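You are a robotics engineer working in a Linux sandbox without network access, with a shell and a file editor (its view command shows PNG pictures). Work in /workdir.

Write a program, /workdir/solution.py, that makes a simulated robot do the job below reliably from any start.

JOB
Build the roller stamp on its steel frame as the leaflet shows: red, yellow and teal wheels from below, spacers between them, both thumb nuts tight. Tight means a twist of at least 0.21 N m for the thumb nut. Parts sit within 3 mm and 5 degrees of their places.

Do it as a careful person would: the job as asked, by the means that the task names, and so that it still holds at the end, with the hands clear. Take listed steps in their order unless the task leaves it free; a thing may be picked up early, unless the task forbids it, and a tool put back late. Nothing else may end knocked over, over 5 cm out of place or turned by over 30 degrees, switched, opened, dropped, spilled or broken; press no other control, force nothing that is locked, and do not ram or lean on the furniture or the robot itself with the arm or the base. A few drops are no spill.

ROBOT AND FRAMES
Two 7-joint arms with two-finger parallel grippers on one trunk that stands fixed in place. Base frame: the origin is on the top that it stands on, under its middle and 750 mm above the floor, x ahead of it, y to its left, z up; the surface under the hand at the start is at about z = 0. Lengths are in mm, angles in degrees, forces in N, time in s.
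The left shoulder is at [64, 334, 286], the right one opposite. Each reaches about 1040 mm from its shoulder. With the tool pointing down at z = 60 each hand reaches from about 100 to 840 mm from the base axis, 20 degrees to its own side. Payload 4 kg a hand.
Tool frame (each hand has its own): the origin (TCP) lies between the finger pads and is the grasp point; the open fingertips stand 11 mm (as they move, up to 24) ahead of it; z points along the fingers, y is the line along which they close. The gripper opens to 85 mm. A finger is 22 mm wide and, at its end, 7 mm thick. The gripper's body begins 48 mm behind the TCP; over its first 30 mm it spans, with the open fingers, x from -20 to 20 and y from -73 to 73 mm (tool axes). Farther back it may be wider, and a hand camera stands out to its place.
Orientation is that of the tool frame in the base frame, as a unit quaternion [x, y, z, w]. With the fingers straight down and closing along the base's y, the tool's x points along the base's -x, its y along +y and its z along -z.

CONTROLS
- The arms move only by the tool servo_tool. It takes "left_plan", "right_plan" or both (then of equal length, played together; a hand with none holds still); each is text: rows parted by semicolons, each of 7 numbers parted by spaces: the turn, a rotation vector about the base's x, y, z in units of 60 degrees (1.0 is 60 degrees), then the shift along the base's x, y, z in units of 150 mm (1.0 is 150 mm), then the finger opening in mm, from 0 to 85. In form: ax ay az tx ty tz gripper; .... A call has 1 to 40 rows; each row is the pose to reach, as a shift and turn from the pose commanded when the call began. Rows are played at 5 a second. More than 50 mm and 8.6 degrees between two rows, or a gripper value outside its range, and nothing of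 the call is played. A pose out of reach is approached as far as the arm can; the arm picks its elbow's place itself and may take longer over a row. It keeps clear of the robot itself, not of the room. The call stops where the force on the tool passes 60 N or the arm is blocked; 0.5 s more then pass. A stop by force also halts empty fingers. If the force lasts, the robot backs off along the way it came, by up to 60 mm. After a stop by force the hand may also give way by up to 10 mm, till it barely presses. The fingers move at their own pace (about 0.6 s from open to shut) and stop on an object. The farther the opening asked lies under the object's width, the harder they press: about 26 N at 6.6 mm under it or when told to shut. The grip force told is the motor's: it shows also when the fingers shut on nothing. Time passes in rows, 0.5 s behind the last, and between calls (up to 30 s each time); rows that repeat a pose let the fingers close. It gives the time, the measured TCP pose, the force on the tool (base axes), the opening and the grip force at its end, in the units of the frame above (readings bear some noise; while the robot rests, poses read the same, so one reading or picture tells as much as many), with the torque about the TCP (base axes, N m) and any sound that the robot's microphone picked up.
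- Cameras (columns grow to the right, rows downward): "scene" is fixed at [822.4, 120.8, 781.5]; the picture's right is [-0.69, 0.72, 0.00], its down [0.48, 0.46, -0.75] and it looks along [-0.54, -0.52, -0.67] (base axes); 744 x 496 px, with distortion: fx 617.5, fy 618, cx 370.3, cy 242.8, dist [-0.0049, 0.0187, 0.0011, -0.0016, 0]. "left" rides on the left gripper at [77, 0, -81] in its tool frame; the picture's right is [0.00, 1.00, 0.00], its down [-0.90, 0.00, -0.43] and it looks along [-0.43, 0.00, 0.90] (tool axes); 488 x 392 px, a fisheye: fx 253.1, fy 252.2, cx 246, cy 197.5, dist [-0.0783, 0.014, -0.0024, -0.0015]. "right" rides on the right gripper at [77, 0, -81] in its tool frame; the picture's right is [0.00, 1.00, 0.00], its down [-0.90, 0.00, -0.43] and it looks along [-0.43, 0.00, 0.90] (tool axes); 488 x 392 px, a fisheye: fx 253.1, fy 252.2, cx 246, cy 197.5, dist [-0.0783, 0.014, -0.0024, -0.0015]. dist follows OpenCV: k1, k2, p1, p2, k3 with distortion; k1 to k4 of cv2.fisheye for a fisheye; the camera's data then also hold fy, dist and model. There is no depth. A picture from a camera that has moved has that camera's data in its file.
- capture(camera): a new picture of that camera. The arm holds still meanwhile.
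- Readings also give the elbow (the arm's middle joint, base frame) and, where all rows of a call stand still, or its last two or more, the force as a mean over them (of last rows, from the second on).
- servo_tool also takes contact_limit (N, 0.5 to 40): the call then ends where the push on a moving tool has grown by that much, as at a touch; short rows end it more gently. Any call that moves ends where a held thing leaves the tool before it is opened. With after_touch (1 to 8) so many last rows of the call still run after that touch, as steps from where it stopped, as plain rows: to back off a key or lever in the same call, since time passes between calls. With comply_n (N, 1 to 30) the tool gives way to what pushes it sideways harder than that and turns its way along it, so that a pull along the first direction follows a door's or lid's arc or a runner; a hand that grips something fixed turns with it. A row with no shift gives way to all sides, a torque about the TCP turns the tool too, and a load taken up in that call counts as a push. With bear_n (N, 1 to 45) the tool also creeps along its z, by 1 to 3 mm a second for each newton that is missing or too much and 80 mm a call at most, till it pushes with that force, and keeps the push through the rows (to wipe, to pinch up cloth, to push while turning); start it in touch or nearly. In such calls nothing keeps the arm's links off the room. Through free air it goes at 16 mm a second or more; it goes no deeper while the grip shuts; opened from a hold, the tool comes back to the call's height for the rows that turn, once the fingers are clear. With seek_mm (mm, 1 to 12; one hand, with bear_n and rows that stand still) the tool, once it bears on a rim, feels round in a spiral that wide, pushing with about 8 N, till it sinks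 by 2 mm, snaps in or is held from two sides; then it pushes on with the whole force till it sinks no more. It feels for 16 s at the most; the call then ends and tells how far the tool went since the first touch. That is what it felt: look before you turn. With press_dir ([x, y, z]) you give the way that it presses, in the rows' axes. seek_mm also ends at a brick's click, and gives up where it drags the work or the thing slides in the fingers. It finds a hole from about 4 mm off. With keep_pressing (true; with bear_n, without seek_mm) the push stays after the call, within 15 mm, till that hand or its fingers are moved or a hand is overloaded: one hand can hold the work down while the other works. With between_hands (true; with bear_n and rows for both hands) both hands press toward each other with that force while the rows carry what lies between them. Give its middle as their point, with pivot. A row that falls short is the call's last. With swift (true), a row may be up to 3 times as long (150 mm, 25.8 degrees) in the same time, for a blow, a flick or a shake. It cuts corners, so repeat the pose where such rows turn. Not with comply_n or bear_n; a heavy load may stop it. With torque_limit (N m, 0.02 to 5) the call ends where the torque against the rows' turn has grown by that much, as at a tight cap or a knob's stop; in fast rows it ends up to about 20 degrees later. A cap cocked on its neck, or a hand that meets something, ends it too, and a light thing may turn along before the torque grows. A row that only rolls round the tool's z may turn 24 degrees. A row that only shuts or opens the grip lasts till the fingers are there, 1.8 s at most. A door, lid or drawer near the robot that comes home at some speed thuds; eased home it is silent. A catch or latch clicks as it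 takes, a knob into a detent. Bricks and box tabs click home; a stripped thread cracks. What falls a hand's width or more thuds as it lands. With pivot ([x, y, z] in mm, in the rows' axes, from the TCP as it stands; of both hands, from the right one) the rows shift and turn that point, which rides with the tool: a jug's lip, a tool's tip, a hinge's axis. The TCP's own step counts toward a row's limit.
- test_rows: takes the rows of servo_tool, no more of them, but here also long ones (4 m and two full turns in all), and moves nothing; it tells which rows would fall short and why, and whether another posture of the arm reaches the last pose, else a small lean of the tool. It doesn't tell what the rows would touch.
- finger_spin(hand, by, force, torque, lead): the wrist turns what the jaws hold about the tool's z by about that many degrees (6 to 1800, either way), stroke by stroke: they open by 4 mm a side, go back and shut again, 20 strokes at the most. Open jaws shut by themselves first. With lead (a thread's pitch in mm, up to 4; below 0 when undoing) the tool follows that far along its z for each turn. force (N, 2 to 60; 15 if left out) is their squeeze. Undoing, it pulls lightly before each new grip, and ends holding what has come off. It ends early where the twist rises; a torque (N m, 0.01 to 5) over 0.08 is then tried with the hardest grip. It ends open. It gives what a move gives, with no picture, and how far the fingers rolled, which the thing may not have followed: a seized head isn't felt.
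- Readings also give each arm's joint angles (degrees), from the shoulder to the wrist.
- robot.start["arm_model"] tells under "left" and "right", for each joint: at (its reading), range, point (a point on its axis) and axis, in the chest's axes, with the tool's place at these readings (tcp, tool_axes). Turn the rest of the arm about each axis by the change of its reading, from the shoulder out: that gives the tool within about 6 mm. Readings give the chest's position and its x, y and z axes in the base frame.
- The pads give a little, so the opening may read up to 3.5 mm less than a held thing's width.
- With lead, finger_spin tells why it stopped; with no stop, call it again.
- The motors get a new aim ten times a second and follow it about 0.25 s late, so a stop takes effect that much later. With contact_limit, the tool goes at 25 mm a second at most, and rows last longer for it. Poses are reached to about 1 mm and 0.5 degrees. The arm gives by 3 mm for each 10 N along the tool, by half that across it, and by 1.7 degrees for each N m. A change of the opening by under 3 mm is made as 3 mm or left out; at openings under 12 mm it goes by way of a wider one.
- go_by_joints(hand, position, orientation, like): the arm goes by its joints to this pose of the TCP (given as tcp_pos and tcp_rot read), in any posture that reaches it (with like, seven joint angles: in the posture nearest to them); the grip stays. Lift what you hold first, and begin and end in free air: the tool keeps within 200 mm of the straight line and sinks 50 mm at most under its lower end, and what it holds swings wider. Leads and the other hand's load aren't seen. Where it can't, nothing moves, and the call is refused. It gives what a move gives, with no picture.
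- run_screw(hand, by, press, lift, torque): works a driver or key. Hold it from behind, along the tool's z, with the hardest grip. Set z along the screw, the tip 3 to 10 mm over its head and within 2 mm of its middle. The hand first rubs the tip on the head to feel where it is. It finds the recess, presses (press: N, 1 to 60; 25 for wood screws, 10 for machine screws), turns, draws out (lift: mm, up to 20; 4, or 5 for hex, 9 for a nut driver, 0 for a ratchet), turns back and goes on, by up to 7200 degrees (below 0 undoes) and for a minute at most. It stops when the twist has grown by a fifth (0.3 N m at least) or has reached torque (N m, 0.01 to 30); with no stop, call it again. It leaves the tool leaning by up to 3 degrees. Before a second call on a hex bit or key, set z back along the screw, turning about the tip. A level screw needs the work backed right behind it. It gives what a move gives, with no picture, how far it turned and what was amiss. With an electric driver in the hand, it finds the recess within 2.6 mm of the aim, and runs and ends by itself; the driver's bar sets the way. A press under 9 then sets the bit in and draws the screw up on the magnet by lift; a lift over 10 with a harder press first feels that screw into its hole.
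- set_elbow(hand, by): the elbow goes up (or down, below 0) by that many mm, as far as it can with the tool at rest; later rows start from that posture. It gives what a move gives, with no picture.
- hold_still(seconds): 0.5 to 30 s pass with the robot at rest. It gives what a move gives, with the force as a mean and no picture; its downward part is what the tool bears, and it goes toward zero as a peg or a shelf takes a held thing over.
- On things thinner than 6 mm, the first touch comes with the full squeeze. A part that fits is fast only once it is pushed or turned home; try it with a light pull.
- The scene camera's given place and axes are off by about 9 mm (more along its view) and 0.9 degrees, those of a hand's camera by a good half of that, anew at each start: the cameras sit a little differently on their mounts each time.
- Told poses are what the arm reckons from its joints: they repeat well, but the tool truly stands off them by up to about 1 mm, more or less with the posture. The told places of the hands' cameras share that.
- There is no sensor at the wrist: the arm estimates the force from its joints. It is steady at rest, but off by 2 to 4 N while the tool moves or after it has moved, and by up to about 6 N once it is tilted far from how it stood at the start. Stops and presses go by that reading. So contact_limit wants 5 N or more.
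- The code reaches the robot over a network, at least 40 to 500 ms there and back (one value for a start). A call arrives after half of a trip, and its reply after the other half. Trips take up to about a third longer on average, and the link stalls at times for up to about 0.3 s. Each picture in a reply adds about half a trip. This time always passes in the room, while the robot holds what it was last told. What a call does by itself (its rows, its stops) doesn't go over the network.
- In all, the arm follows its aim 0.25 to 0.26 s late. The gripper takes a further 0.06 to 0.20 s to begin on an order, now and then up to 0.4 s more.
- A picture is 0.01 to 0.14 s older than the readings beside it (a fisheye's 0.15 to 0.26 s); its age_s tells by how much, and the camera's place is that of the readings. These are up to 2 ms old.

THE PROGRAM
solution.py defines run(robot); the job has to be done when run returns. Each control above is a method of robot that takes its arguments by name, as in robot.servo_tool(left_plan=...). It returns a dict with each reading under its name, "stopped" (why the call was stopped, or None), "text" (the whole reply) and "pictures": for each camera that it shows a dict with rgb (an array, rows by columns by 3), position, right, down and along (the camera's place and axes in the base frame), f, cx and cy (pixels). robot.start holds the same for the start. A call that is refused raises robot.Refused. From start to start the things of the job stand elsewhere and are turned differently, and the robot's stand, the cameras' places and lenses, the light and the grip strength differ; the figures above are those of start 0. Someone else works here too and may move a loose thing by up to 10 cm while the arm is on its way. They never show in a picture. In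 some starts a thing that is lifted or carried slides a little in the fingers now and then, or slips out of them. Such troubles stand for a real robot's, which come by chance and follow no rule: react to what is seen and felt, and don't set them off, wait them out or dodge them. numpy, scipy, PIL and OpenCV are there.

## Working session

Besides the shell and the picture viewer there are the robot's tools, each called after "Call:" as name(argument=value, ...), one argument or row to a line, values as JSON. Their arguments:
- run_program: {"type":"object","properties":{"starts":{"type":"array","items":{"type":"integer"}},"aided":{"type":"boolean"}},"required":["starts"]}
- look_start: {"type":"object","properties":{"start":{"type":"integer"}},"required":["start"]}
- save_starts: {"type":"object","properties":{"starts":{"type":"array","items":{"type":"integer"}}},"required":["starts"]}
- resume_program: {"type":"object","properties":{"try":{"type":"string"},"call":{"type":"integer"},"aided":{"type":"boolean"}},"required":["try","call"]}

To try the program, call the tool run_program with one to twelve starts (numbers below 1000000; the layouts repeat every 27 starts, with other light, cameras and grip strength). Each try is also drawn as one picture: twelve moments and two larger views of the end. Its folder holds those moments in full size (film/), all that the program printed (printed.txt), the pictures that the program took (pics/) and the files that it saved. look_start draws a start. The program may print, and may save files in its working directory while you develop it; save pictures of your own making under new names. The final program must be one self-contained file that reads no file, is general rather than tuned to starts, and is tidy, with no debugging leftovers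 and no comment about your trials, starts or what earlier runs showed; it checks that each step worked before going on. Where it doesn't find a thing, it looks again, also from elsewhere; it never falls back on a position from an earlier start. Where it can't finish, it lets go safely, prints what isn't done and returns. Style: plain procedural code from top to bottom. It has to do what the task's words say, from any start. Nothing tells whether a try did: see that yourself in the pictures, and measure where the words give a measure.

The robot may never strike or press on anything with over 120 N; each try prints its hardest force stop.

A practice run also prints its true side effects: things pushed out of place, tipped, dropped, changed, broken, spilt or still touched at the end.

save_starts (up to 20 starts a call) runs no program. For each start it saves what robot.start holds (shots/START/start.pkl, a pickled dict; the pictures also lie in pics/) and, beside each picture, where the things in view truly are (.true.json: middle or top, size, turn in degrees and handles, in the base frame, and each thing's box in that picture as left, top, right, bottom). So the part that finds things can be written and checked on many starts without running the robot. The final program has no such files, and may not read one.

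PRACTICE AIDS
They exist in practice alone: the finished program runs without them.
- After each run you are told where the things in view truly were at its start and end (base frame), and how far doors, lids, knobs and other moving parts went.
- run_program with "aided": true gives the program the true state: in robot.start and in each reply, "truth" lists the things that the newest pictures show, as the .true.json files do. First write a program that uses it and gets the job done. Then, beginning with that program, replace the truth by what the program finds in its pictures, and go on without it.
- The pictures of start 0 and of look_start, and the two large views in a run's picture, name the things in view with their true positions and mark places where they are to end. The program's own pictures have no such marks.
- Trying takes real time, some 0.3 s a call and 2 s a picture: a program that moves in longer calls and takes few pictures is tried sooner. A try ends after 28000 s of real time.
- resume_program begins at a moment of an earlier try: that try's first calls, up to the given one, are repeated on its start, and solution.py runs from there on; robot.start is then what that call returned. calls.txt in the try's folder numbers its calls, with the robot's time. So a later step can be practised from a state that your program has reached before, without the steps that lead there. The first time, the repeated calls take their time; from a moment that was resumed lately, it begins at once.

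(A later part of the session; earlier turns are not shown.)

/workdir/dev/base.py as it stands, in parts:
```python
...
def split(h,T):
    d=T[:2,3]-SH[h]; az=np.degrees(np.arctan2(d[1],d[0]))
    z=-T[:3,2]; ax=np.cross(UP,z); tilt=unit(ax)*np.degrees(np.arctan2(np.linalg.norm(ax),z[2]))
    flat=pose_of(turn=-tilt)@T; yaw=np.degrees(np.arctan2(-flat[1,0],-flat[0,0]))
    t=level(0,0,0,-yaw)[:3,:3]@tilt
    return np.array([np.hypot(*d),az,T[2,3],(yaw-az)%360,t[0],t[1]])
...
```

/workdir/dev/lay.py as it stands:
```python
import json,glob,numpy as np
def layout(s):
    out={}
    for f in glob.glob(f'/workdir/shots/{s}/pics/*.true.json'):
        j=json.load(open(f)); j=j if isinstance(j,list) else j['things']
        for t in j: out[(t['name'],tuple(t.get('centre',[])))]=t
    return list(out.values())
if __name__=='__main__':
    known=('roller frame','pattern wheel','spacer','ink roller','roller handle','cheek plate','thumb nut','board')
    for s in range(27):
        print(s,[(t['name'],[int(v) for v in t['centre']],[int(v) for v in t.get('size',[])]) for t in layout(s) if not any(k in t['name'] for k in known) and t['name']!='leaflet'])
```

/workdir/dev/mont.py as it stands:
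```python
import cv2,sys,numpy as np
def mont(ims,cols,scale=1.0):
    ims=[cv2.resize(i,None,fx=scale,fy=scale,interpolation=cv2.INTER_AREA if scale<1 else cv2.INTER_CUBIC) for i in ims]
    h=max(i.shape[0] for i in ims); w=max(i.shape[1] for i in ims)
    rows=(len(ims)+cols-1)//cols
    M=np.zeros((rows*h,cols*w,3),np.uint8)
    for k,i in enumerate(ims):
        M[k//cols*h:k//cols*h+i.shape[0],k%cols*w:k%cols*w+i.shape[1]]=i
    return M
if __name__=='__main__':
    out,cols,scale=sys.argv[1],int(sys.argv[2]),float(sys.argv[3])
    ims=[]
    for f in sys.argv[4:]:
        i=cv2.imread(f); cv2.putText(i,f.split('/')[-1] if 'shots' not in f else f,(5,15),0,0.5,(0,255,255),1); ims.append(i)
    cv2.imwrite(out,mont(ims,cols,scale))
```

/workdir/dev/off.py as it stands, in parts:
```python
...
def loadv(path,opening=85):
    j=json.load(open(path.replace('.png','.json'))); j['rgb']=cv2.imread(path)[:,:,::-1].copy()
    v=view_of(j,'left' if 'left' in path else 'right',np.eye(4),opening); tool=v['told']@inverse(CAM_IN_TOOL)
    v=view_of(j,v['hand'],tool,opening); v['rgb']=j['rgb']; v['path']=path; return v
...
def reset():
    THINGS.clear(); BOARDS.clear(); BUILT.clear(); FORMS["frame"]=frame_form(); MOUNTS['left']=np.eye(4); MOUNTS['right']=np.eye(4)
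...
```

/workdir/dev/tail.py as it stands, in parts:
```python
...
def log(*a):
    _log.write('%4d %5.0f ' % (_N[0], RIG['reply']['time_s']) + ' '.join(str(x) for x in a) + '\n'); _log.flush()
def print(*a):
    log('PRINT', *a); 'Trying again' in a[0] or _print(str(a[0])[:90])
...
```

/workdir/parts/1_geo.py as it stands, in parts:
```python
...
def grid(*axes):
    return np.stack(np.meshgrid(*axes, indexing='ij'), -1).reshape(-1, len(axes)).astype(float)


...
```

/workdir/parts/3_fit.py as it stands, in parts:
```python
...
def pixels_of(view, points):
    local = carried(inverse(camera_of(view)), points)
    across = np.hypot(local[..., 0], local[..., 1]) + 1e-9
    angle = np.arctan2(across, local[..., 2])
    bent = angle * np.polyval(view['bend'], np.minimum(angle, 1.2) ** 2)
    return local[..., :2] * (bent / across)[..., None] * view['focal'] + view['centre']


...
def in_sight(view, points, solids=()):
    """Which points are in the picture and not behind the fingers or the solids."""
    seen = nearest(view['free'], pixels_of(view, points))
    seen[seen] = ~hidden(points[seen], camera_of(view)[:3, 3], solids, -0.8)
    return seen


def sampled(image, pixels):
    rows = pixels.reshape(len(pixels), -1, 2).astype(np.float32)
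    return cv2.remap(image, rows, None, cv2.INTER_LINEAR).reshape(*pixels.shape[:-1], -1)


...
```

```bash
cd /workdir; cat parts/4_find.py
```

```text
# ---------------------------------------------------------------- finding parts

FLAT = (9, 9, 0, 0, 0, 9)           # how far a part may be off when it rests flat,
LOOSE = (9, 9, 5, 8, 8, 9)          # when it may lean on something,
UPRIGHT = (0, 0, 5, 0, 0, 0)        # when it is somewhere along its post,
CAUGHT = (9, 9, 5, 0, 8, 9)         # and when it may hang on one post by its end
SURE = 0.4                          # the quality from which a part counts as seen


def edge_field(views, height, scale, area):
    """The edges' directions on a level plane, as squared complex tangents averaged over the views."""
    xs, ys = (np.arange(low, high, 4 * scale) + 1.5 * scale for low, high in area.T)
    points, total = grid(xs, ys, (height,)), np.zeros((3, 4 * len(xs), 4 * len(ys)), np.float32)
    for view in views:
        eye = camera_of(view)[:3, 3]
        seen = in_sight(view, points) & (unit(eye - points)[:, 2] > 0.5)
        if not seen.any():
            continue
        coarse = np.float32(np.column_stack([pixels_of(view, points), seen])).reshape(len(xs), len(ys), 3)
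        fine = cv2.resize(coarse, None, fx=4, fy=4)
        soft = cv2.GaussianBlur(view['image'], (0, 0), 0.3 * scale * view['focal'][0] / (eye[2] - height))
        image, seen, ones = sampled(soft, fine[..., :2]), fine[..., 2] > 0.99, np.ones((1, 3))
        dx, dy = (cv2.Sobel(image, -1, k, 1 - k, ksize=1, scale=0.5) for k in (0, 1))
        xx, xy, yy, light = (cv2.transform(a * b, ones) for a, b in ((dx, dx), (dx, dy), (dy, dy), (image, image)))
        weight = seen / (xx + yy + (0.035 * (np.sqrt(light) + 40)) ** 2)
        total += [weight * (yy - xx), weight * -2 * xy, seen]
    return total[:2] / (total[2] + 0.3)


def outline_peaks(way, views, floor, area, count):
    """Poses on this floor where the outline of a resting part stands out."""
    points, tangents = way['outline']
    radius = np.abs(points).max()
    scale = max(1.4, radius / 34)
    field, size = edge_field(views, floor + way['face'], scale, area), int(radius / scale) + 2
    yaws = [0] if np.abs(np.mean(points ** 4)) < 1 else np.arange(0, 180, np.degrees(1.6 * scale / radius))
    best, best_yaw = np.zeros(field.shape[1:], np.float32), np.zeros(field.shape[1:])
    for yaw in yaws:
        spin, kernel = np.exp(1j * np.radians(yaw)), np.zeros((2 * size + 1, 2 * size + 1), complex)
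        cells = points * spin / scale
        np.add.at(kernel, (np.rint(cells.real).astype(int) + size, np.rint(cells.imag).astype(int) + size),
                  tangents * spin ** 2 / len(points))
        score = sum(cv2.filter2D(plane, -1, part, borderType=cv2.BORDER_CONSTANT)
                    for plane, part in zip(field, (kernel.real, kernel.imag)))
        best_yaw[score > best], best = yaw, np.maximum(best, score)
    peaks = np.argwhere((best > 0.12) & (best == cv2.dilate(best, np.ones((7, 7)))))
    peaks = sorted(peaks, key=lambda cell: -best[tuple(cell)])[:count]
    return [level(*(area[0] + scale * cell), floor, best_yaw[tuple(cell)] + turn) @ way['pose']
            for cell in peaks for turn in way['turns']]


def covers(board, points, margin=0.0):
    """Which points lie over a board at this pose."""
    return np.all(np.abs(carried(inverse(board), points)[:, :2]) < FORMS['board']['solids'][0]['half'][:2] + margin, 1)


def calibrate(items, views, reaches):
    fit(items, views, FLAT, reaches, mounts_too=True)


def find_boards(views):
    """Finds the two boards as the board-sized patches with the most wood, and sets the cameras' mounts by them."""
    xs, ys = (np.arange(low - 40, high + 40, 4.0) for low, high in BENCH.T)
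    points, around = grid(xs, ys, (BOARD_TOP,)), 4 * grid(np.arange(-44, 45), np.arange(-44, 45), (0,))
    wood, count = np.zeros((2, len(xs), len(ys)))
    for view in views:
        seen = in_sight(view, points).reshape(wood.shape)
        colours = sampled(view['image'], pixels_of(view, points).reshape(*wood.shape, 2)).reshape(-1, 3)
        wood += seen * (has_colour(colours, WOOD).reshape(wood.shape) - 0.4)
        count += seen
    wood = np.where(binary_fill_holes(wood > 0), 0.6, wood / (count + 0.1))
    mounts, boards = dict(MOUNTS), []
    for _ in range(2):
        options, trials = [], []
        for yaw in range(0, 180, 2):
            kernel = covers(level(0, 0, 0, yaw), around).reshape(89, 89)
            score = cv2.filter2D(wood, -1, kernel / kernel.sum(), borderType=cv2.BORDER_CONSTANT)
            options.append((score.max(), yaw, score.argmax()))
        crosswise = [option for option in options if 50 < abs(option[1] - max(options)[1]) < 130]
        for _, yaw, cell in (max(options), max(crosswise)):
            trials.append({'kind': 'board', 'pose': level(*points[cell, :2], BOARD_TOP / 2, yaw)})
            calibrate(trials[-1:], views, (14, 12, 9, 7, 5, 3, 2))
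            MOUNTS.update(mounts)
        boards.append(max(trials, key=lambda board: board['match']))
        wood[covers(boards[-1]['pose'], points).reshape(wood.shape)] = -1
    calibrate(boards, views, (14, 12, 9, 7, 5, 5, 3, 3, 2, 2))
    BOARDS[:] = [board for board in boards if board['match'] > 0.3]


def floors_at(kind, pose=None):
    """The heights on which a part may rest, anywhere or at this pose."""
    near, inside = (pose is None or any(covers(board['pose'], pose[None, :3, 3], margin)[0] for board in BOARDS)
                    for margin in (25, -12))
    on_board = [BOARD_TOP, RAIL_TOP] if kind == 'cheek plate' else [BOARD_TOP]
    return [0.0] * (pose is None or not inside) + on_board * bool(near)


def solids_near(item, skipped=()):
    return solids_of(*[thing for thing in neighbours(item, skipped)
                       if (item['kind'], thing['kind']) != ('cheek plate', 'rails')])


def overlaps(item, skipped=()):
    """Whether a part reaches into another thing, so that it can't be where it seems to be."""
    bulky = [solid for solid in solids_near(item, skipped) if solid['half'][0] > 4]
    return clearance(carried(item['pose'], form_of(item)['core']), bulky) < -0.5


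def laid_flat(item, skipped=()):
    """The part resting flat on a floor near its pose, or None if it can't."""
    pose = item['pose']
    for way in form_of(item)['rests']:
        up = pose[:3, :3] @ way['pose'][2, :3]
        turn = turn_onto(up * np.sign(up[2]), UP)
        rise = min((floor + way['pose'][2, 3] - pose[2, 3] for floor in floors_at(item['kind'], pose)), key=abs)
        lying = dict(item, flat=True, pose=raised(turned(pose, turn), rise))
        if np.linalg.norm(turn) < 20 and abs(rise) < 9 and not overlaps(lying, (item, *skipped)):
            return lying
    return None


def propped(item, skipped=()):
    """Whether there is something that the part could lean on: a board's edge or another thing."""
    skin = skin_at(item)
    return clearance(skin, solids_near(item, skipped)) < 4 \
        or any(0 < covers(board['pose'], skin, 1).mean() < 1 for board in BOARDS)


def rate(item, views, skipped=()):
    evidence = np.interp(item['shown'], (0, 40, 300), (0, 1, 1.2))
    item['quality'] = item['match'] * evidence * min(1, 0.2 + likeness(item, views, skipped))
    return item


def fitted(item, views, give, reaches, skipped=(), axes=np.eye(3)):
    """A copy of the item that is fitted to the views and rated."""
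    trial, skipped = dict(item), (item, *skipped)
    fit([trial], views, give, reaches, axes, skipped)
    return rate(trial, views, skipped)


def best_of(items):
    return max(items, key=lambda item: item['quality'], default=None)


def known(kind):
    return [thing for thing in THINGS if thing['kind'] == kind]


def seat_of(step):
    return known('frame')[0]['pose'] @ pose_of((step[1], 0, step[2]))


def step_due(kind):
    """The next step to be done, if it takes a part of this kind and the frame is known."""
    return next((step for step in STEPS[len(BUILT):][:1] if step[0] == kind and known('frame')), None)


def on_post(step, views, skipped=()):
    """The most likely place of a step's part along its post."""
    poses = [raised(seat_of(step), rise) for rise in np.arange(0, step[3] - step[2] + 12, 4)]
    trials = [fitted({'kind': step[0], 'flat': True, 'pose': pose}, views, UPRIGHT, (3,), skipped) for pose in poses]
    trials = [fitted(trial, views, UPRIGHT, (2.5, 2), skipped) for trial in (trials[0], best_of(trials))]
    give, reaches = (CAUGHT, (3, 2, 1.3)) if step[0] == 'cheek plate' else (FLAT, (2, 1.3))
    best = best_of([fitted(trial, views, give, reaches, skipped, seat_of(step)[:3, :3]) for trial in trials])
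    if step[0] == 'thumb nut' and step[2] > NUT_HOME:       # upside down, a nut slides past the thread
        sunk = dict(best, pose=raised(seat_of(step), NUT_HOME - step[2]) @ pose_of(turn=UPSIDE_DOWN))
        return best_of([fitted(sunk, views, FLAT, (2, 1.3), skipped)] + [best] * int(best['pose'][2, 3] > step[2] - 4))
    return best


def refined(item, views, skipped=()):
    """A fitted copy of a resting part: flat, unless it has something to lean on and the views show that it does."""
    skipped, step = (item, *skipped), step_due(item['kind'])
    if step and apart(item['pose'], seat_of(step)) < 5:
        threaded = on_post(step, views, skipped)
        if threaded['quality'] >= SURE:
            return threaded
    if item['kind'] == 'frame' and BUILT:
        return best_of([fitted(dict(item, flat=True), views, FLAT, (*wide, 5, 4, 3, 2, 1.3), skipped)
                        for wide in ((), (16, 12, 9, 7))])
    give, flipped = LOOSE if len(views) > 1 else FLAT, item['pose'] @ pose_of((0, 0, 5), UPSIDE_DOWN)
    leaning = best_of([fitted(dict(item, flat=False, pose=pose), views, give, (5, 4, 3, 2, 1.3), skipped)
                       for pose in [item['pose']] + [flipped] * (item['kind'] == 'thumb nut' and give is LOOSE)])
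    lying = laid_flat(leaning, skipped)
    if lying is None:
        possible = skin_at(leaning)[:, 2].min() > -4 and not overlaps(leaning, skipped)
        return dict(leaning, quality=leaning['quality'] * possible * (1 if propped(leaning, skipped) else 0.7))
    lying = fitted(lying, views, FLAT, (4, 2.5, 1.3), skipped)
    leans = offset_of(lying['pose'], leaning['pose'])[1] > 2.5 and propped(leaning, skipped)
    return leaning if leans and leaning['quality'] > 1.08 * lying['quality'] else lying


def search(kind, views, area=BENCH, skipped=()):
    """The most likely part of this kind in the views that isn't one of the things known, or None."""
    items, taken = [], solids_of(*[thing for thing in all_but(*skipped) if thing['kind'] != 'rails'])
    for way in FORMS[kind]['rests']:
        for floor in floors_at(kind) if way['outline'] else ():
            for pose in outline_peaks(way, views, floor, area, 12):
                item = {'kind': kind, 'pose': pose}
                if floor in floors_at(kind, pose) and clearance(pose[:3, 3] + np.outer((0, 4), UP), taken) > 0 \
                        and likeness(item, views, skipped) > 0.35:
                    items.append(fitted(item, views, FLAT, (2.5,), skipped))
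    items = [refined(item, views, skipped) for item in sorted(items, key=lambda item: -item['quality'])[:4]]
    if step_due(kind):
        items.append(on_post(step_due(kind), views, skipped))
    return best_of(items)


def clue_map(view, shape, blur):
    """For each pixel, whether it has a part's colour and shade, and its edge's direction as a squared tangent."""
    image, bright = view['image'], view['image'].max(2)
    shade = bright / (cv2.medianBlur(np.uint8(bright), min(255, 4 * int(shape['size']) + 1)) + 1.0)
    colour, wood = (has_colour(image.reshape(-1, 3), hues).reshape(shade.shape) for hues in (shape['colours'][0], WOOD))
    colour = colour * (shade > shape['shade'][0]) * (shade < shape['shade'][1]) * (1 - 0.7 * wood)
    colour = np.maximum(colour, 0.25 * (bright > 230))
    dx, dy = (cv2.Sobel(image, -1, k, 1 - k, ksize=1, scale=0.5) for k in (1, 0))
    weight = view['free'] / (np.sum(dx * dx + dy * dy, 2) + (0.035 * (np.linalg.norm(image, axis=2) + 40)) ** 2)
    clues = np.dstack([colour * view['free'], weight * np.sum(dy * dy - dx * dx, 2), weight * -2 * np.sum(dx * dy, 2)])
    return cv2.GaussianBlur(clues.astype(np.float32), (0, 0), blur)


def rough_scores(places, turns, edges, body, views, maps):
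    """How well some edges of a part and points of its body suit the views, for many poses at once."""
    turns = turns.as_matrix().transpose(0, 2, 1)
    points, tangents, *normals = (edges[:, k] @ turns for k in range(4))
    points, body, scores = points + places[:, None], body @ turns + places[:, None], 0
    for view, clues in zip(views, maps):
        sight, pixels = unit(camera_of(view)[:3, 3] - points), pixels_of(view, points)
        shown = np.maximum(*(np.sum(sight * normal, 2) for normal in normals)) > 0.12
        along = (unit(pixels_of(view, points + tangents) - pixels) @ [1, 1j]) ** 2
        agree = np.real(nearest(clues, pixels)[..., 1:] @ [1, -1j] * along)
        colour = nearest(clues, pixels_of(view, body))[..., 0].mean(1)
        scores += np.sqrt(np.maximum(0.1 + np.sum(agree * shown, 1) / (shown.sum(1) + 3), 0) * (0.05 + colour))
    return scores


def likely_places(shape, views, taken):
    """Free places over the bench that have a part's colour from all sides."""
    places = grid(*(np.arange(low, high, 5.0) for low, high in BENCH.T), np.arange(4, 100, 5))
    votes = np.array([nearest(clue_map(view, shape, 2), pixels_of(view, places))[:, 0] for view in views])
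    hinted = np.sum(votes > 0.1, 0) > 1
    seen = np.array([in_sight(view, places[hinted], taken) for view in views])
    share = np.sum(votes[:, hinted] * seen, 0) / (seen.sum(0) + 1) * (seen.sum(0) > 1)
    return places[hinted][share > max(0.65 * share.max(initial=0), 0.05)]


def search_tumbled(kind, views):
    """The most likely part of this kind in any pose, as after a fall: random poses are bred toward the views."""
    shape, random, taken = FORMS[kind], np.random.default_rng(), solids_of(*THINGS)
    edges, body = random.permutation(shape['edges'])[:60], random.permutation(shape['core'])[:40]
    alike = [{'kind': kind, 'pose': seat_of(step)} for step in BUILT if step[0] == kind and known('frame')]
    views = [masked(view, solids_of(*known(kind), *alike)) for view in views]
    places = likely_places(shape, views, taken)
    if len(places) == 0:
        return None
    places, turns = random.choice(places, 1200), Rotation.from_quat(random.normal(size=(1200, 4)))
    for step in np.geomspace(shape['size'] / 2, 1.2, 16):
        maps, count = [clue_map(view, shape, np.clip(step / 2, 1, 4)) for view in views], len(places)
        parents, wild = np.tile(np.arange(count), 12), random.normal(size=(2, 12 * count, 3)) * step / 2
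        wild[:, :count] = 0
        places, turns = places[parents] + wild[0], Rotation.from_rotvec(2 * wild[1] / shape['size']) * turns[parents]
        scores = rough_scores(places, turns, edges, body, views, maps) * (distances(places, taken) > -1)
        best = scores.reshape(12, count).argmax(0) * count + np.arange(count)
        best = best[np.argsort(-scores[best])[:int(0.75 * count)]]
        places, turns = places[best], turns[best]
    items = [{'kind': kind, 'pose': pose_of(*pose)} for pose in zip(places, turns.as_rotvec(degrees=True))]
    return best_of([refined(item, views) for item in items])


def twin_near(item, like):
    """Of the poses in which the item looks the same, the one that is turned least against a given pose."""
    pose = min((item['pose'] @ twin for twin in form_of(item)['twins']), key=lambda twin: offset_of(twin, like)[1])
    return pose @ level(0, 0, 0, form_of(item)['round'] * (turn_between(pose, like) @ pose[:3, 2]))


def area_around(thing):
    return np.clip(thing['pose'][:2, 3] + [[-170], [170]], BENCH[0] - 30, BENCH[1] + 50)


def follow(thing, views, skipped=()):
    """Looks for a known thing at its place and around it, and tells whether it is there."""
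    seen, other = refined(thing, views, skipped), search(thing['kind'], views, area_around(thing), (thing, *skipped))
    if other is not None and other['quality'] > 1.1 * seen['quality']:
        in_doubt = len(views) == 1 and thing['kind'] == 'thumb nut' and apart(other['pose'], seen['pose']) < 6
        seen = seen if in_doubt and seen['quality'] >= SURE else other      # one view can't tell a nut's side
    if seen['quality'] < SURE:
        return False
    thing.update(seen, pose=twin_near(seen, thing['pose']))
    return True


def notice_moves(part, views, skipped=()):
    """Looks whether another thing has been moved near a part, and notes its new place if so."""
    for thing in neighbours(part, skipped):
        if thing['kind'] in KIT and fitted(thing, views, FLAT, (3, 2), skipped)['quality'] < SURE:
            found = search(thing['kind'], views, area_around(part), (thing, *skipped))
            if found and found['quality'] > 1.5 * SURE and 6 < apart(found['pose'], thing['pose']) < 120:
                thing.update(found)
                return True
    return False


def forget(thing):
    THINGS[:] = all_but(thing)


def missing():
    return list((Counter(KIT) - Counter([step[0] for step in BUILT] + [t['kind'] for t in THINGS])).elements())


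def well_shown(thing, views):
    """Whether one of the views has most of the thing in sight, from above."""
    skin = skin_at(thing)
    return any(in_sight(view, skin).mean() > 0.85 and unit(camera_of(view)[:3, 3] - skin.mean(0))[2] > 0.7
               for view in views)


def take_stock(views):
    """Checks the known things that the views show well, and looks for those that are missing."""
    for thing in list(THINGS):
        if thing['kind'] in KIT and well_shown(thing, views) and not follow(thing, views):
            forget(thing)
    for kind in missing():
        item = search(kind, views)
        if item is None or item['quality'] < 1.3 * SURE:
            item = best_of(filter(None, (item, search_tumbled(kind, views))))
        if item is not None and item['quality'] >= SURE:
            THINGS.append(item)
    for plate in known('cheek plate'):
        if not known('rails') and plate['flat'] and abs(plate['pose'][2, 3] - RAIL_TOP - 3) < 1:
            THINGS.append({'kind': 'rails', 'pose': plate['pose']})
```

View /workdir/runs/045_start152/film.png

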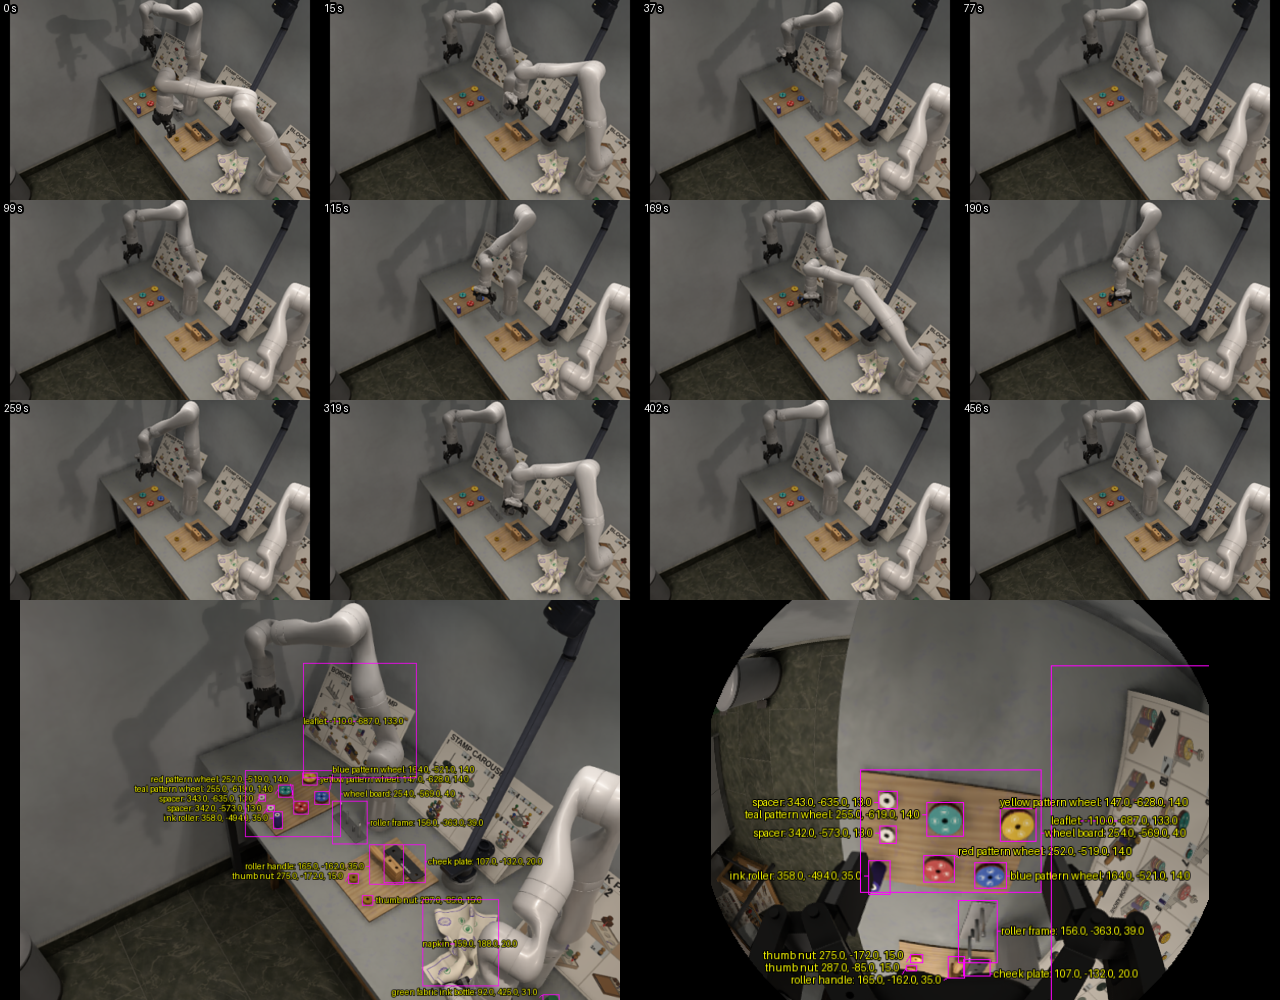

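```bash
cd /workdir; cat parts/3_fit.py; cat dev/off.py; grep -n "print" dev/tail.py
```

```text
# ---------------------------------------------------------------- the hand cameras

MOUNTS = {'left': np.eye(4), 'right': np.eye(4)}        # how each camera sits off its told place


def view_of(picture, hand, tool, opening):
    """A picture with its camera's data and a mask of where the hand leaves the sight free."""
    told = np.eye(4)
    told[:3, :3] = Rotation.from_matrix(np.transpose([picture[k] for k in ('right', 'down', 'along')])).as_matrix()
    told[:3, 3] = picture['position']
    view = {'hand': hand, 'told': told, 'image': cv2.GaussianBlur(np.asarray(picture['rgb'], np.float32), (0, 0), 0.6),
            'bend': [*picture['dist'][::-1], 1], 'focal': np.array([picture['f'], picture['fy']]),
            'centre': np.array([picture['cx'], picture['cy']])}
    rows, columns = np.indices(view['image'].shape[:2])
    view['free'] = np.hypot(columns - picture['cx'], rows - picture['cy']) < 0.94 * picture['f']
    view['free'][:3] = view['free'][-3:] = view['free'][:, :3] = view['free'][:, -3:] = False
    return masked(view, placed(gripper_solids(opening), tool))


def masked(view, solids):
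    """The view without what these solids cover."""
    cover = np.zeros(view['free'].shape, np.uint8)
    for solid in solids:
        cv2.fillConvexPoly(cover, cv2.convexHull(np.int32(np.rint(pixels_of(view, skin_of(solid, 10))))), 1)
    return dict(view, free=view['free'] & (cv2.dilate(cover, np.ones((7, 7))) == 0))


def camera_of(view):
    return view['told'] @ MOUNTS[view['hand']]


def pixels_of(view, points):
    local = carried(inverse(camera_of(view)), points)
    across = np.hypot(local[..., 0], local[..., 1]) + 1e-9
    angle = np.arctan2(across, local[..., 2])
    bent = angle * np.polyval(view['bend'], np.minimum(angle, 1.2) ** 2)
    return local[..., :2] * (bent / across)[..., None] * view['focal'] + view['centre']


def nearest(image, pixels):
    columns, rows = np.moveaxis(np.clip(pixels + 0.5, 0, np.array(image.shape[1::-1]) - 1).astype(int), -1, 0)
    return image[rows, columns]


def in_sight(view, points, solids=()):
    """Which points are in the picture and not behind the fingers or the solids."""
    seen = nearest(view['free'], pixels_of(view, points))
    seen[seen] = ~hidden(points[seen], camera_of(view)[:3, 3], solids, -0.8)
    return seen


def sampled(image, pixels):
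    rows = pixels.reshape(len(pixels), -1, 2).astype(np.float32)
    return cv2.remap(image, rows, None, cv2.INTER_LINEAR).reshape(*pixels.shape[:-1], -1)


# ---------------------------------------------------------------- fitting parts to the edges in pictures

THINGS = []     # all that is known to lie on the table: kind and pose of each
BOARDS = []     # the wooden boards under them
BUILT = []      # the steps whose parts are on the frame and count as a part of it


def form_of(thing):
    return FORMS[thing['kind']]


def solids_of(*things):
    return [solid for thing in things for solid in placed(form_of(thing)['solids'], thing['pose'])]


def skin_at(thing, pose=None):
    return carried(thing['pose'] if pose is None else pose, form_of(thing)['skin'])


def all_but(*skipped):
    return [thing for thing in THINGS if not any(thing is other for other in skipped)]


def neighbours(item, skipped=()):
    """The other things that are near enough to hide or touch this one."""
    return [thing for thing in all_but(item, *skipped) if apart(thing['pose'], item['pose']) < 190]


def visible_edges(view, item, others):
    """Points and tangents of the edges and outlines of a part that this view shows."""
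    eye = carried(inverse(item['pose']), camera_of(view)[:3, 3])
    edges, solids = form_of(item)['edges'], form_of(item)['solids']
    sight = unit(eye - edges[:, 0])
    found = [edges[np.maximum(np.sum(sight * edges[:, 2], 1), np.sum(sight * edges[:, 3], 1)) > 0.12, :2]]
    for solid in solids:
        (x, y, _), (radius, _, half) = local_to(solid, eye), solid['half']
        if solid['round'] and half > 6.5 and np.hypot(x, y) > 1.5 * radius:
            along = np.outer(np.linspace(1.5 - half, half - 1.5, int(half / 1.2)), UP)
            for angle in np.degrees(np.arctan2(y, x) + np.arccos(radius / np.hypot(x, y)) * np.array([-1, 1])):
                line = carried(solid['pose'], along + radius * heading(angle))
                found.append(np.stack([line, np.tile(solid['pose'][:3, 2], (len(line), 1))], 1))
    found = np.concatenate(found)
    found = found[in_sight(view, carried(item['pose'], found[:, 0]), others)]
    found = found[~hidden(found[:, 0], eye, solids)]
    return carried(item['pose'], found[:, 0]), found[:, 1] @ item['pose'][:3, :3].T


def edge_offsets(view, points, tangents, reach):
    """Searches across each edge: its offset in pixels, a weight for its contrast, and pixels moved per mm."""
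    pixels = pixels_of(view, points)
    slope = (pixels_of(view, points[:, None] + 0.1 * np.eye(3)) - pixels[:, None]) / 0.1
    along = unit(np.einsum('nk,nkj->nj', tangents, slope))
    across = along[:, ::-1] * [1, -1]
    steps = np.arange(-np.ceil(reach) - 1.5, np.ceil(reach) + 1.6, 0.5)
    line = pixels[:, None] + steps[:, None] * across[:, None]
    profile = sum(sampled(view['image'], line + s * along[:, None]) for s in (-1, 0, 1)) / 3
    rise = np.linalg.norm(profile[:, 4:] - profile[:, :-4], axis=2)
    middle, before, after = rise[:, 1:-1], rise[:, :-2], rise[:, 2:]
    peaks = np.sqrt(middle) * (middle >= before) * (middle >= after) * np.exp(-0.5 * (steps[3:-3] / reach) ** 2)
    best, rows = peaks.argmax(1), np.arange(len(points))
    a, b, c = before[rows, best], middle[rows, best], after[rows, best]
    offset = steps[3:-3][best] + 0.25 * np.clip((c - a) / np.maximum(2 * b - a - c, 1e-6), -1, 1)
    light = np.linalg.norm(profile[rows, best + 3], axis=1)
    contrast = (peaks[rows, best] > 0) * np.maximum(b - 2.5, 0) / (light + 40)
    return offset, contrast ** 2 / (contrast ** 2 + 0.06 ** 2), np.einsum('nj,nkj->nk', across, slope)


def fit(items, views, give, reaches=(5, 3, 2, 1.3), axes=np.eye(3), skipped=(), mounts_too=False):
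    """Moves each item onto its edges in the views, and if asked the cameras' mounts too.

    give says how far an item may be off, along and about the axes. Sets 'match' (0 to 1) and 'shown'."""
    hands = list(MOUNTS)
    spread = np.concatenate([np.tile(give, len(items)), np.tile(mounts_too * np.array([5, 5, 5, 0.8, 0.8, 0.8]), 2)])
    prior, moved = 1 / np.maximum(spread, 1e-4) ** 2, np.zeros(len(spread))
    for item in items:
        item['match'], item['shown'] = 0.0, 0
    for reach in reaches:
        terms = []
        for k, item in enumerate(items):
            others = solids_of(*neighbours(item, skipped))
            for view in views:
                points, tangents = visible_edges(view, item, others)
                if len(points) == 0:
                    continue
                offset, weight, slope = edge_offsets(view, points, tangents, reach)
                row, camera = np.zeros((len(points), len(spread))), camera_of(view)
                for slot, origin, ways in ((k, item['pose'][:3, 3], axes),
                                           (len(items) + hands.index(view['hand']), camera[:3, 3], -camera[:3, :3])):
                    row[:, 6 * slot:6 * slot + 6] = np.hstack([slope @ ways,
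                                                               np.radians(np.cross(points - origin, slope)) @ ways])
                terms.append((row, offset, weight, np.full(len(row), k)))
        if not terms:
            return
        rows, offsets, weights, owners = map(np.concatenate, zip(*terms))
        step = np.zeros(len(spread))
        for scale in np.array([1, 0.6, 0.35, 0.25, 0.25]) * max(reach, 1.8):
            trust = weights / (1 + ((offsets - rows @ step) / scale) ** 2) ** 2
            step = np.linalg.solve(rows.T @ (rows * trust[:, None]) + np.diag(prior),
                                   rows.T @ (trust * offsets) - prior * moved)
        moved += step
        agree, steps = weights * np.exp(-0.5 * ((offsets - rows @ step) / 0.7) ** 2), step.reshape(-1, 2, 3)
        for k, item in enumerate(items):
            item['pose'] = turned(shifted(item['pose'], axes @ steps[k, 0]), axes @ steps[k, 1])
            item['shown'] = int(np.sum(owners == k))
            item['match'] = np.sum(agree[owners == k]) / (item['shown'] + 5)
        for hand, (shift, turn) in zip(hands, steps[-2:]) if mounts_too else ():
            MOUNTS[hand] = MOUNTS[hand] @ pose_of(shift, turn)


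def has_colour(colours, ranges):
    hue, saturation, _ = cv2.cvtColor(colours[None].astype(np.float32), cv2.COLOR_RGB2HSV)[0].T
    low, high, least, most = np.transpose(ranges)
    return ((hue - low) % 360 <= high - low) & (saturation >= least) & (saturation <= most)


def likeness(item, views, skipped=()):
    """The share of a part's spots in sight that have its colour; those lost in glare count in part."""
    spots, others, right = carried(item['pose'], form_of(item)['spots']), solids_of(*neighbours(item, skipped)), []
    for view in views:
        seen = in_sight(view, spots, others) & ~hidden(spots, camera_of(view)[:3, 3], solids_of(item))
        if seen.any():
            colours = sampled(view['image'], pixels_of(view, spots[seen]))
            right.extend(np.maximum(has_colour(colours, form_of(item)['colours'][seen]), 0.6 * (colours.max(1) > 230)))
    return np.mean(right) if right else 0.0


import sys,json,glob,pickle,time
sys.path.insert(0,'/workdir/dev')
from mont import mont
from lay import layout
for _f in sorted(glob.glob('/workdir/parts/*.py')): exec(compile(open(_f).read(),_f,'exec'))
CAM_IN_TOOL=np.eye(4); CAM_IN_TOOL[:3,:3]=np.array([[0,1,0],[-.9031,0,-.4294],[-.4294,0,.9031]]).T; CAM_IN_TOOL[:3,3]=[76.2,0,-81.2]
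def yaw_of(pose):
    return np.degrees(np.arctan2(pose[1, 0], pose[0, 0]))
def tilt_of(pose):
    return np.degrees(np.arccos(min(1, abs(pose[2, 2]))))
def loadv(path,opening=85):
    j=json.load(open(path.replace('.png','.json'))); j['rgb']=cv2.imread(path)[:,:,::-1].copy()
    v=view_of(j,'left' if 'left' in path else 'right',np.eye(4),opening); tool=v['told']@inverse(CAM_IN_TOOL)
    v=view_of(j,v['hand'],tool,opening); v['rgb']=j['rgb']; v['path']=path; return v
def draw(view,items,scale=2,crop=None):
    im=cv2.resize(view['rgb'][:,:,::-1],None,fx=scale,fy=scale,interpolation=cv2.INTER_CUBIC); allp=[]
    for it in items:
        p,t=visible_edges(view,it,solids_of(*neighbours(it)))
        if not len(p): continue
        px=(pixels_of(view,p)+.5)*scale-.5; allp.append(px)
        for u in px: cv2.circle(im,(int(round(u[0])),int(round(u[1]))),1,(0,255,0),-1)
    if crop and allp:
        a=np.concatenate(allp); lo=np.maximum(a.min(0)-25,0).astype(int); hi=(a.max(0)+25).astype(int)
        im=im[lo[1]:hi[1],lo[0]:hi[0]]
    if crop: im=cv2.resize(im,None,fx=crop/max(im.shape),fy=crop/max(im.shape),interpolation=cv2.INTER_AREA)
    return im
TRUE={'frame':'roller frame','red wheel':'red pattern','yellow wheel':'yellow pattern','teal wheel':'teal pattern','blue wheel':'blue pattern','spacer':'spacer','ink roller':'ink roller','handle':'roller handle','cheek plate':'cheek plate','thumb nut':'thumb nut','board':' board'}
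def error(item,L):
    c=carried(item['pose'],{'frame':(0,0,39),'handle':(39,0,0)}.get(item['kind'],(0,0,0)))
    ts=[t for t in L if TRUE[item['kind']] in t['name'] and 'centre' in t]
    if not ts: return None
    t=min(ts,key=lambda t:np.linalg.norm(c-t['centre'])); e=c-t['centre']
    dy=wrapped(yaw_of(item['pose'])-t['yaw']) if item['kind'] in('frame','handle','cheek plate') else 0
    if item['kind']=='board': e[2]=0
    return np.r_[e,dy,tilt_of(item['pose'])-min(t['tilt'],180-t['tilt']) if item['kind']!='board' else 0]
def reset():
    THINGS.clear(); BOARDS.clear(); BUILT.clear(); FORMS["frame"]=frame_form(); MOUNTS['left']=np.eye(4); MOUNTS['right']=np.eye(4)
def restore(run,n):
    s=pickle.load(open('%s/state_%03d.pkl'%(run,n),'rb'))
    THINGS[:]=s['THINGS']; BOARDS[:]=s['BOARDS']; BUILT[:]=s['BUILT']; MOUNTS.update(s['MOUNTS']); [HANDS[h].update(s['HANDS'][h]) for h in HANDS]; FORMS['frame']=assembly_form(BUILT)
    RIG['reply']=s['reply']
    if s['site'] is not None: RIG['site']=s['site']
    return s
def viewat(run,n):
    s=pickle.load(open('%s/state_%03d.pkl'%(run,n),'rb')); p=picat(run,n)
    h='left' if 'left' in p else 'right'; return loadv(p,min(85,max(0,s['reply'][h+'_width'])))
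def picat(run,n):
    caps=[int(l.split()[0]) for l in open(run+'/calls.txt') if l.split()[-1]=='capture']
    ps=sorted([p for p in glob.glob(run+'/pics/*.png') if '/000_' not in p],key=lambda p:int(p.split('/')[-1].split('_')[0]))
    return ps[caps.index(n)]
def sheet(ims,cols,size,out='dev/m1.png'):
    W=np.zeros(((len(ims)+cols-1)//cols*size,cols*size,3),np.uint8)
    for i,im in enumerate(ims):
        f=size/max(im.shape[:2]); im=cv2.resize(im,None,fx=f,fy=f,interpolation=cv2.INTER_AREA)[:size,:size]
        W[(i//cols)*size:(i//cols)*size+im.shape[0],(i%cols)*size:(i%cols)*size+im.shape[1]]=im
    cv2.imwrite('/workdir/'+out,W)
RIG['overhead']=OVERHEAD
np.set_printoptions(suppress=True,precision=2,linewidth=200)
6:np.set_printoptions(suppress=True, linewidth=220, precision=1)
7:_print = print
10:def print(*a):
11:    log('PRINT', *a); 'Trying again' in a[0] or _print(str(a[0])[:90])
117:        import traceback; log(traceback.format_exc()); _print(traceback.format_exc()[-300:])
```

```bash
cd /workdir; ls runs/045_start152/pics/*.png | head -12; python3 - <<'E'
import glob,cv2,numpy as np
fs=[f for f in sorted(glob.glob('/workdir/runs/045_start152/pics/*.png')) if 'scene' not in f and not f.split('/')[-1].startswith('000')][:9]
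ims=[cv2.imread(f) for f in fs]
cv2.imwrite('/workdir/dev/m1.png',np.vstack([np.hstack(ims[i:i+3]) for i in (0,3,6)]))
E
```

```text
runs/045_start152/pics/000_left.png
runs/045_start152/pics/000_right.png
runs/045_start152/pics/000_scene.png
runs/045_start152/pics/005_left.png
runs/045_start152/pics/007_left.png
runs/045_start152/pics/010_left.png
runs/045_start152/pics/012_left.png
runs/045_start152/pics/017_right.png
runs/045_start152/pics/020_right.png
runs/045_start152/pics/023_right.png
runs/045_start152/pics/026_right.png
runs/045_start152/pics/029_right.png
```

View /workdir/dev/m1.png

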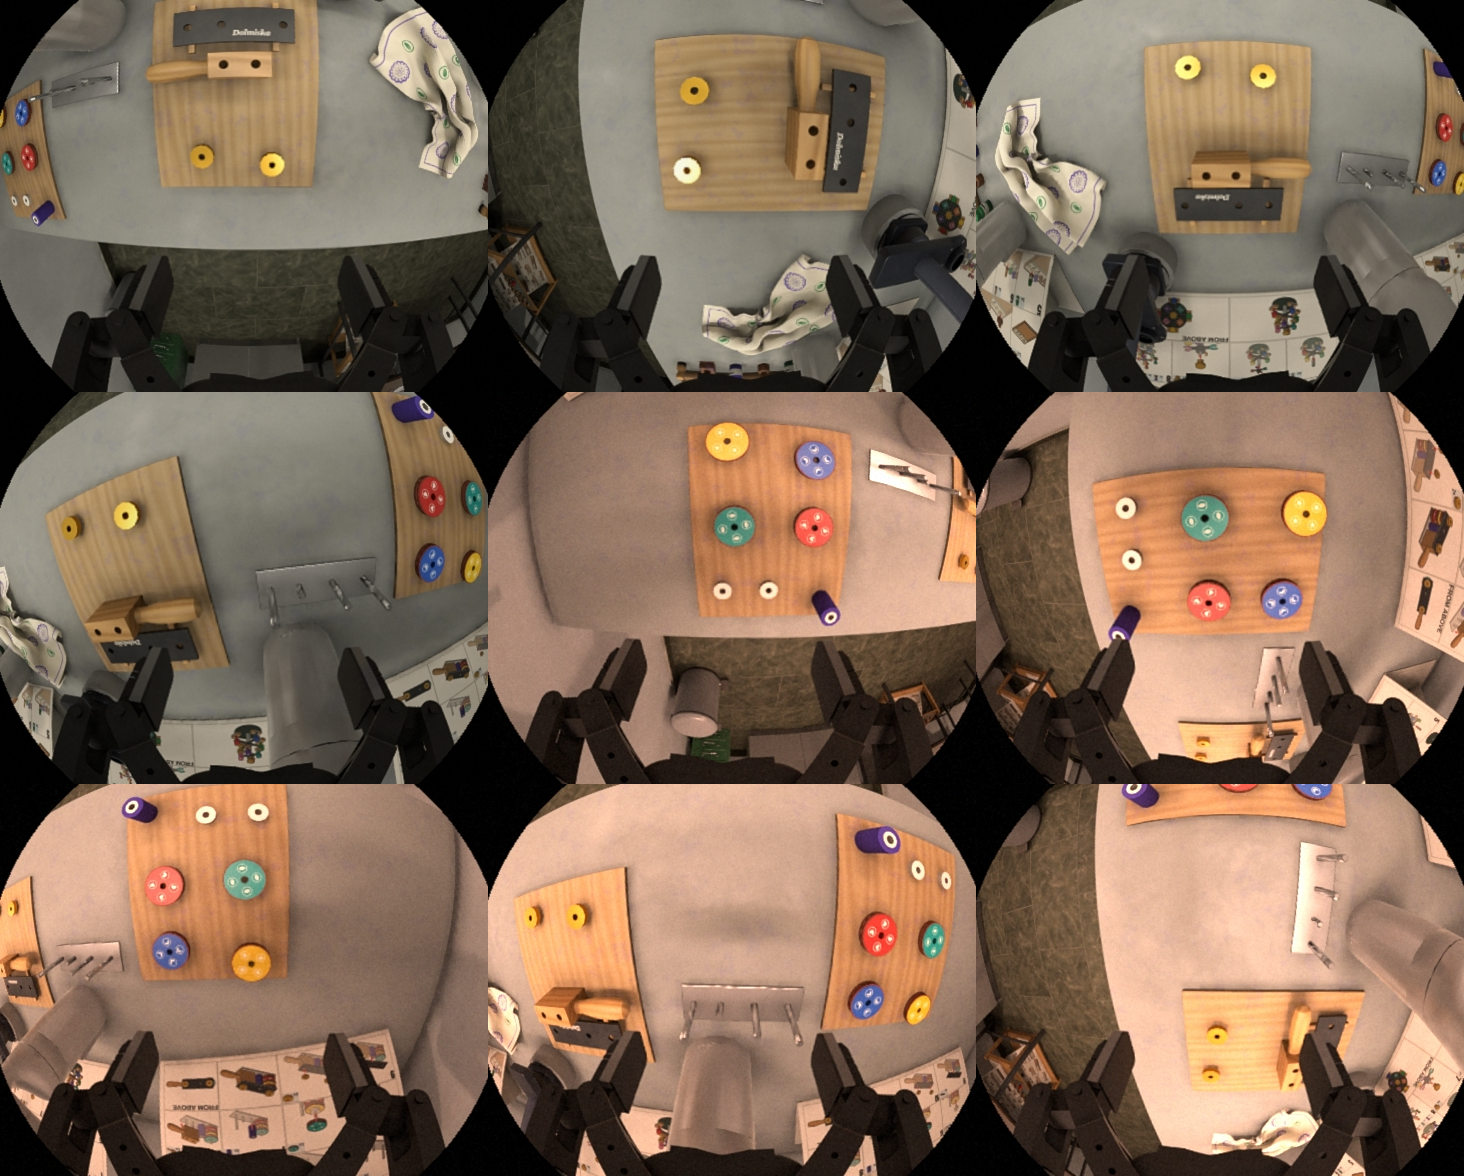

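```bash
cd /workdir; cat > dev/t28.py <<'E'
exec(open('/workdir/dev/off.py').read())
import re
runs={}
for r in sorted(glob.glob('runs/0[2-4]*_start*')):
    ps=[p for p in sorted(glob.glob(r+'/pics/*.png')) if '/000_' not in p]
    if len(ps)>30 and ps[0].endswith('005_left.png'): runs[int(r.split('start')[1])]=(r,ps[:9])
print(len(runs))
pts=grid(np.arange(20,425,12),np.arange(-860,90,12),(0,))
rows=[]
for n,(r,ps) in sorted(runs.items()):
    reset(); out={'left':[],'right':[]}; allc={'left':[],'right':[]}
    for p in ps:
        v=loadv(p); seen=in_sight(v,pts); c=sampled(v['image'],pixels_of(v,pts[seen])); c=c[c.max(1)<245]+1
        l=np.log(c[:,[0,2]]/c[:,1:2]); out[v['hand']].append(np.r_[np.median(l,0),np.median(c[:,1])]); allc[v['hand']].append(l)
    for h in out:
        a=np.array(out[h]); m=np.median(np.concatenate(allc[h]),0)
        rows.append((n,h,*m,*a[:,:2].std(0),a[:,2].mean(),r))
pickle.dump((runs,rows),open('dev/casts.pkl','wb'))
A=np.array([r[2:7] for r in rows]); print(np.percentile(A,[0,2,10,50,90,98,100],axis=0))
for r in sorted(rows,key=lambda r:r[2]-r[3])[:6]+sorted(rows,key=lambda r:r[2]-r[3])[-10:]: print(r[0],r[1],np.array(r[2:7]))
for r in sorted(rows,key=lambda r:r[2]+r[3])[:4]+sorted(rows,key=lambda r:r[2]+r[3])[-4:]: print(r[0],r[1],np.array(r[2:7]))
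E
python3 dev/t28.py; nproc; cat runs/045_start152/pics/017_right.json
```

```text
127
[[ -0.12  -0.17   0.     0.    87.18]
 [ -0.08  -0.09   0.     0.   114.94]
 [ -0.06  -0.07   0.     0.   124.71]
 [ -0.02  -0.03   0.     0.   140.83]
 [  0.03   0.01   0.     0.   164.12]
 [  0.06   0.03   0.01   0.   175.3 ]
 [  0.23   0.07   0.01   0.   178.65]]
90 right [ -0.07   0.07   0.     0.   136.01]
132 right [ -0.09   0.06   0.     0.   114.92]
73 right [ -0.12   0.03   0.     0.   132.12]
96 left [ -0.08   0.03   0.     0.   158.34]
94 left [ -0.09   0.02   0.01   0.   159.57]
65 left [ -0.08   0.03   0.     0.   157.7 ]
34 left [  0.03  -0.09   0.     0.   135.55]
117 left [  0.04  -0.08   0.     0.   161.63]
98 left [  0.04  -0.08   0.     0.   139.49]
96 right [  0.08  -0.05   0.     0.   143.54]
152 left [  0.03  -0.1    0.     0.   126.87]
69 right [  0.07  -0.07   0.     0.   128.81]
84 right [ 0.03 -0.11  0.    0.   98.75]
37 right [  0.06  -0.09   0.     0.   115.29]
9 right [  0.07  -0.09   0.     0.   120.33]
152 right [  0.23  -0.17   0.     0.   142.25]
136 left [ -0.04  -0.1    0.     0.   138.58]
84 left [ -0.04  -0.09   0.     0.   147.71]
149 right [ -0.08  -0.05   0.     0.   154.12]
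76 right [ -0.04  -0.08   0.     0.   176.47]
140 left [  0.01   0.     0.     0.   158.86]
96 right [  0.08  -0.05   0.     0.   143.54]
134 right [  0.04  -0.01   0.     0.   127.66]
152 right [  0.23  -0.17   0.     0.   142.25]
2
{"position": [195.5, -619.7, 319.5], "right": [-0.0033, 1.0, -0.0038], "down": [0.9019, 0.0046, 0.432], "along": [0.432, -0.0021, -0.9018], "f": 253.1, "cx": 246.0, "cy": 197.5, "fy": 252.2, "dist": [-0.0783, 0.014, -0.0024, -0.0015], "model": "fisheye", "age_s": 0.217}
```

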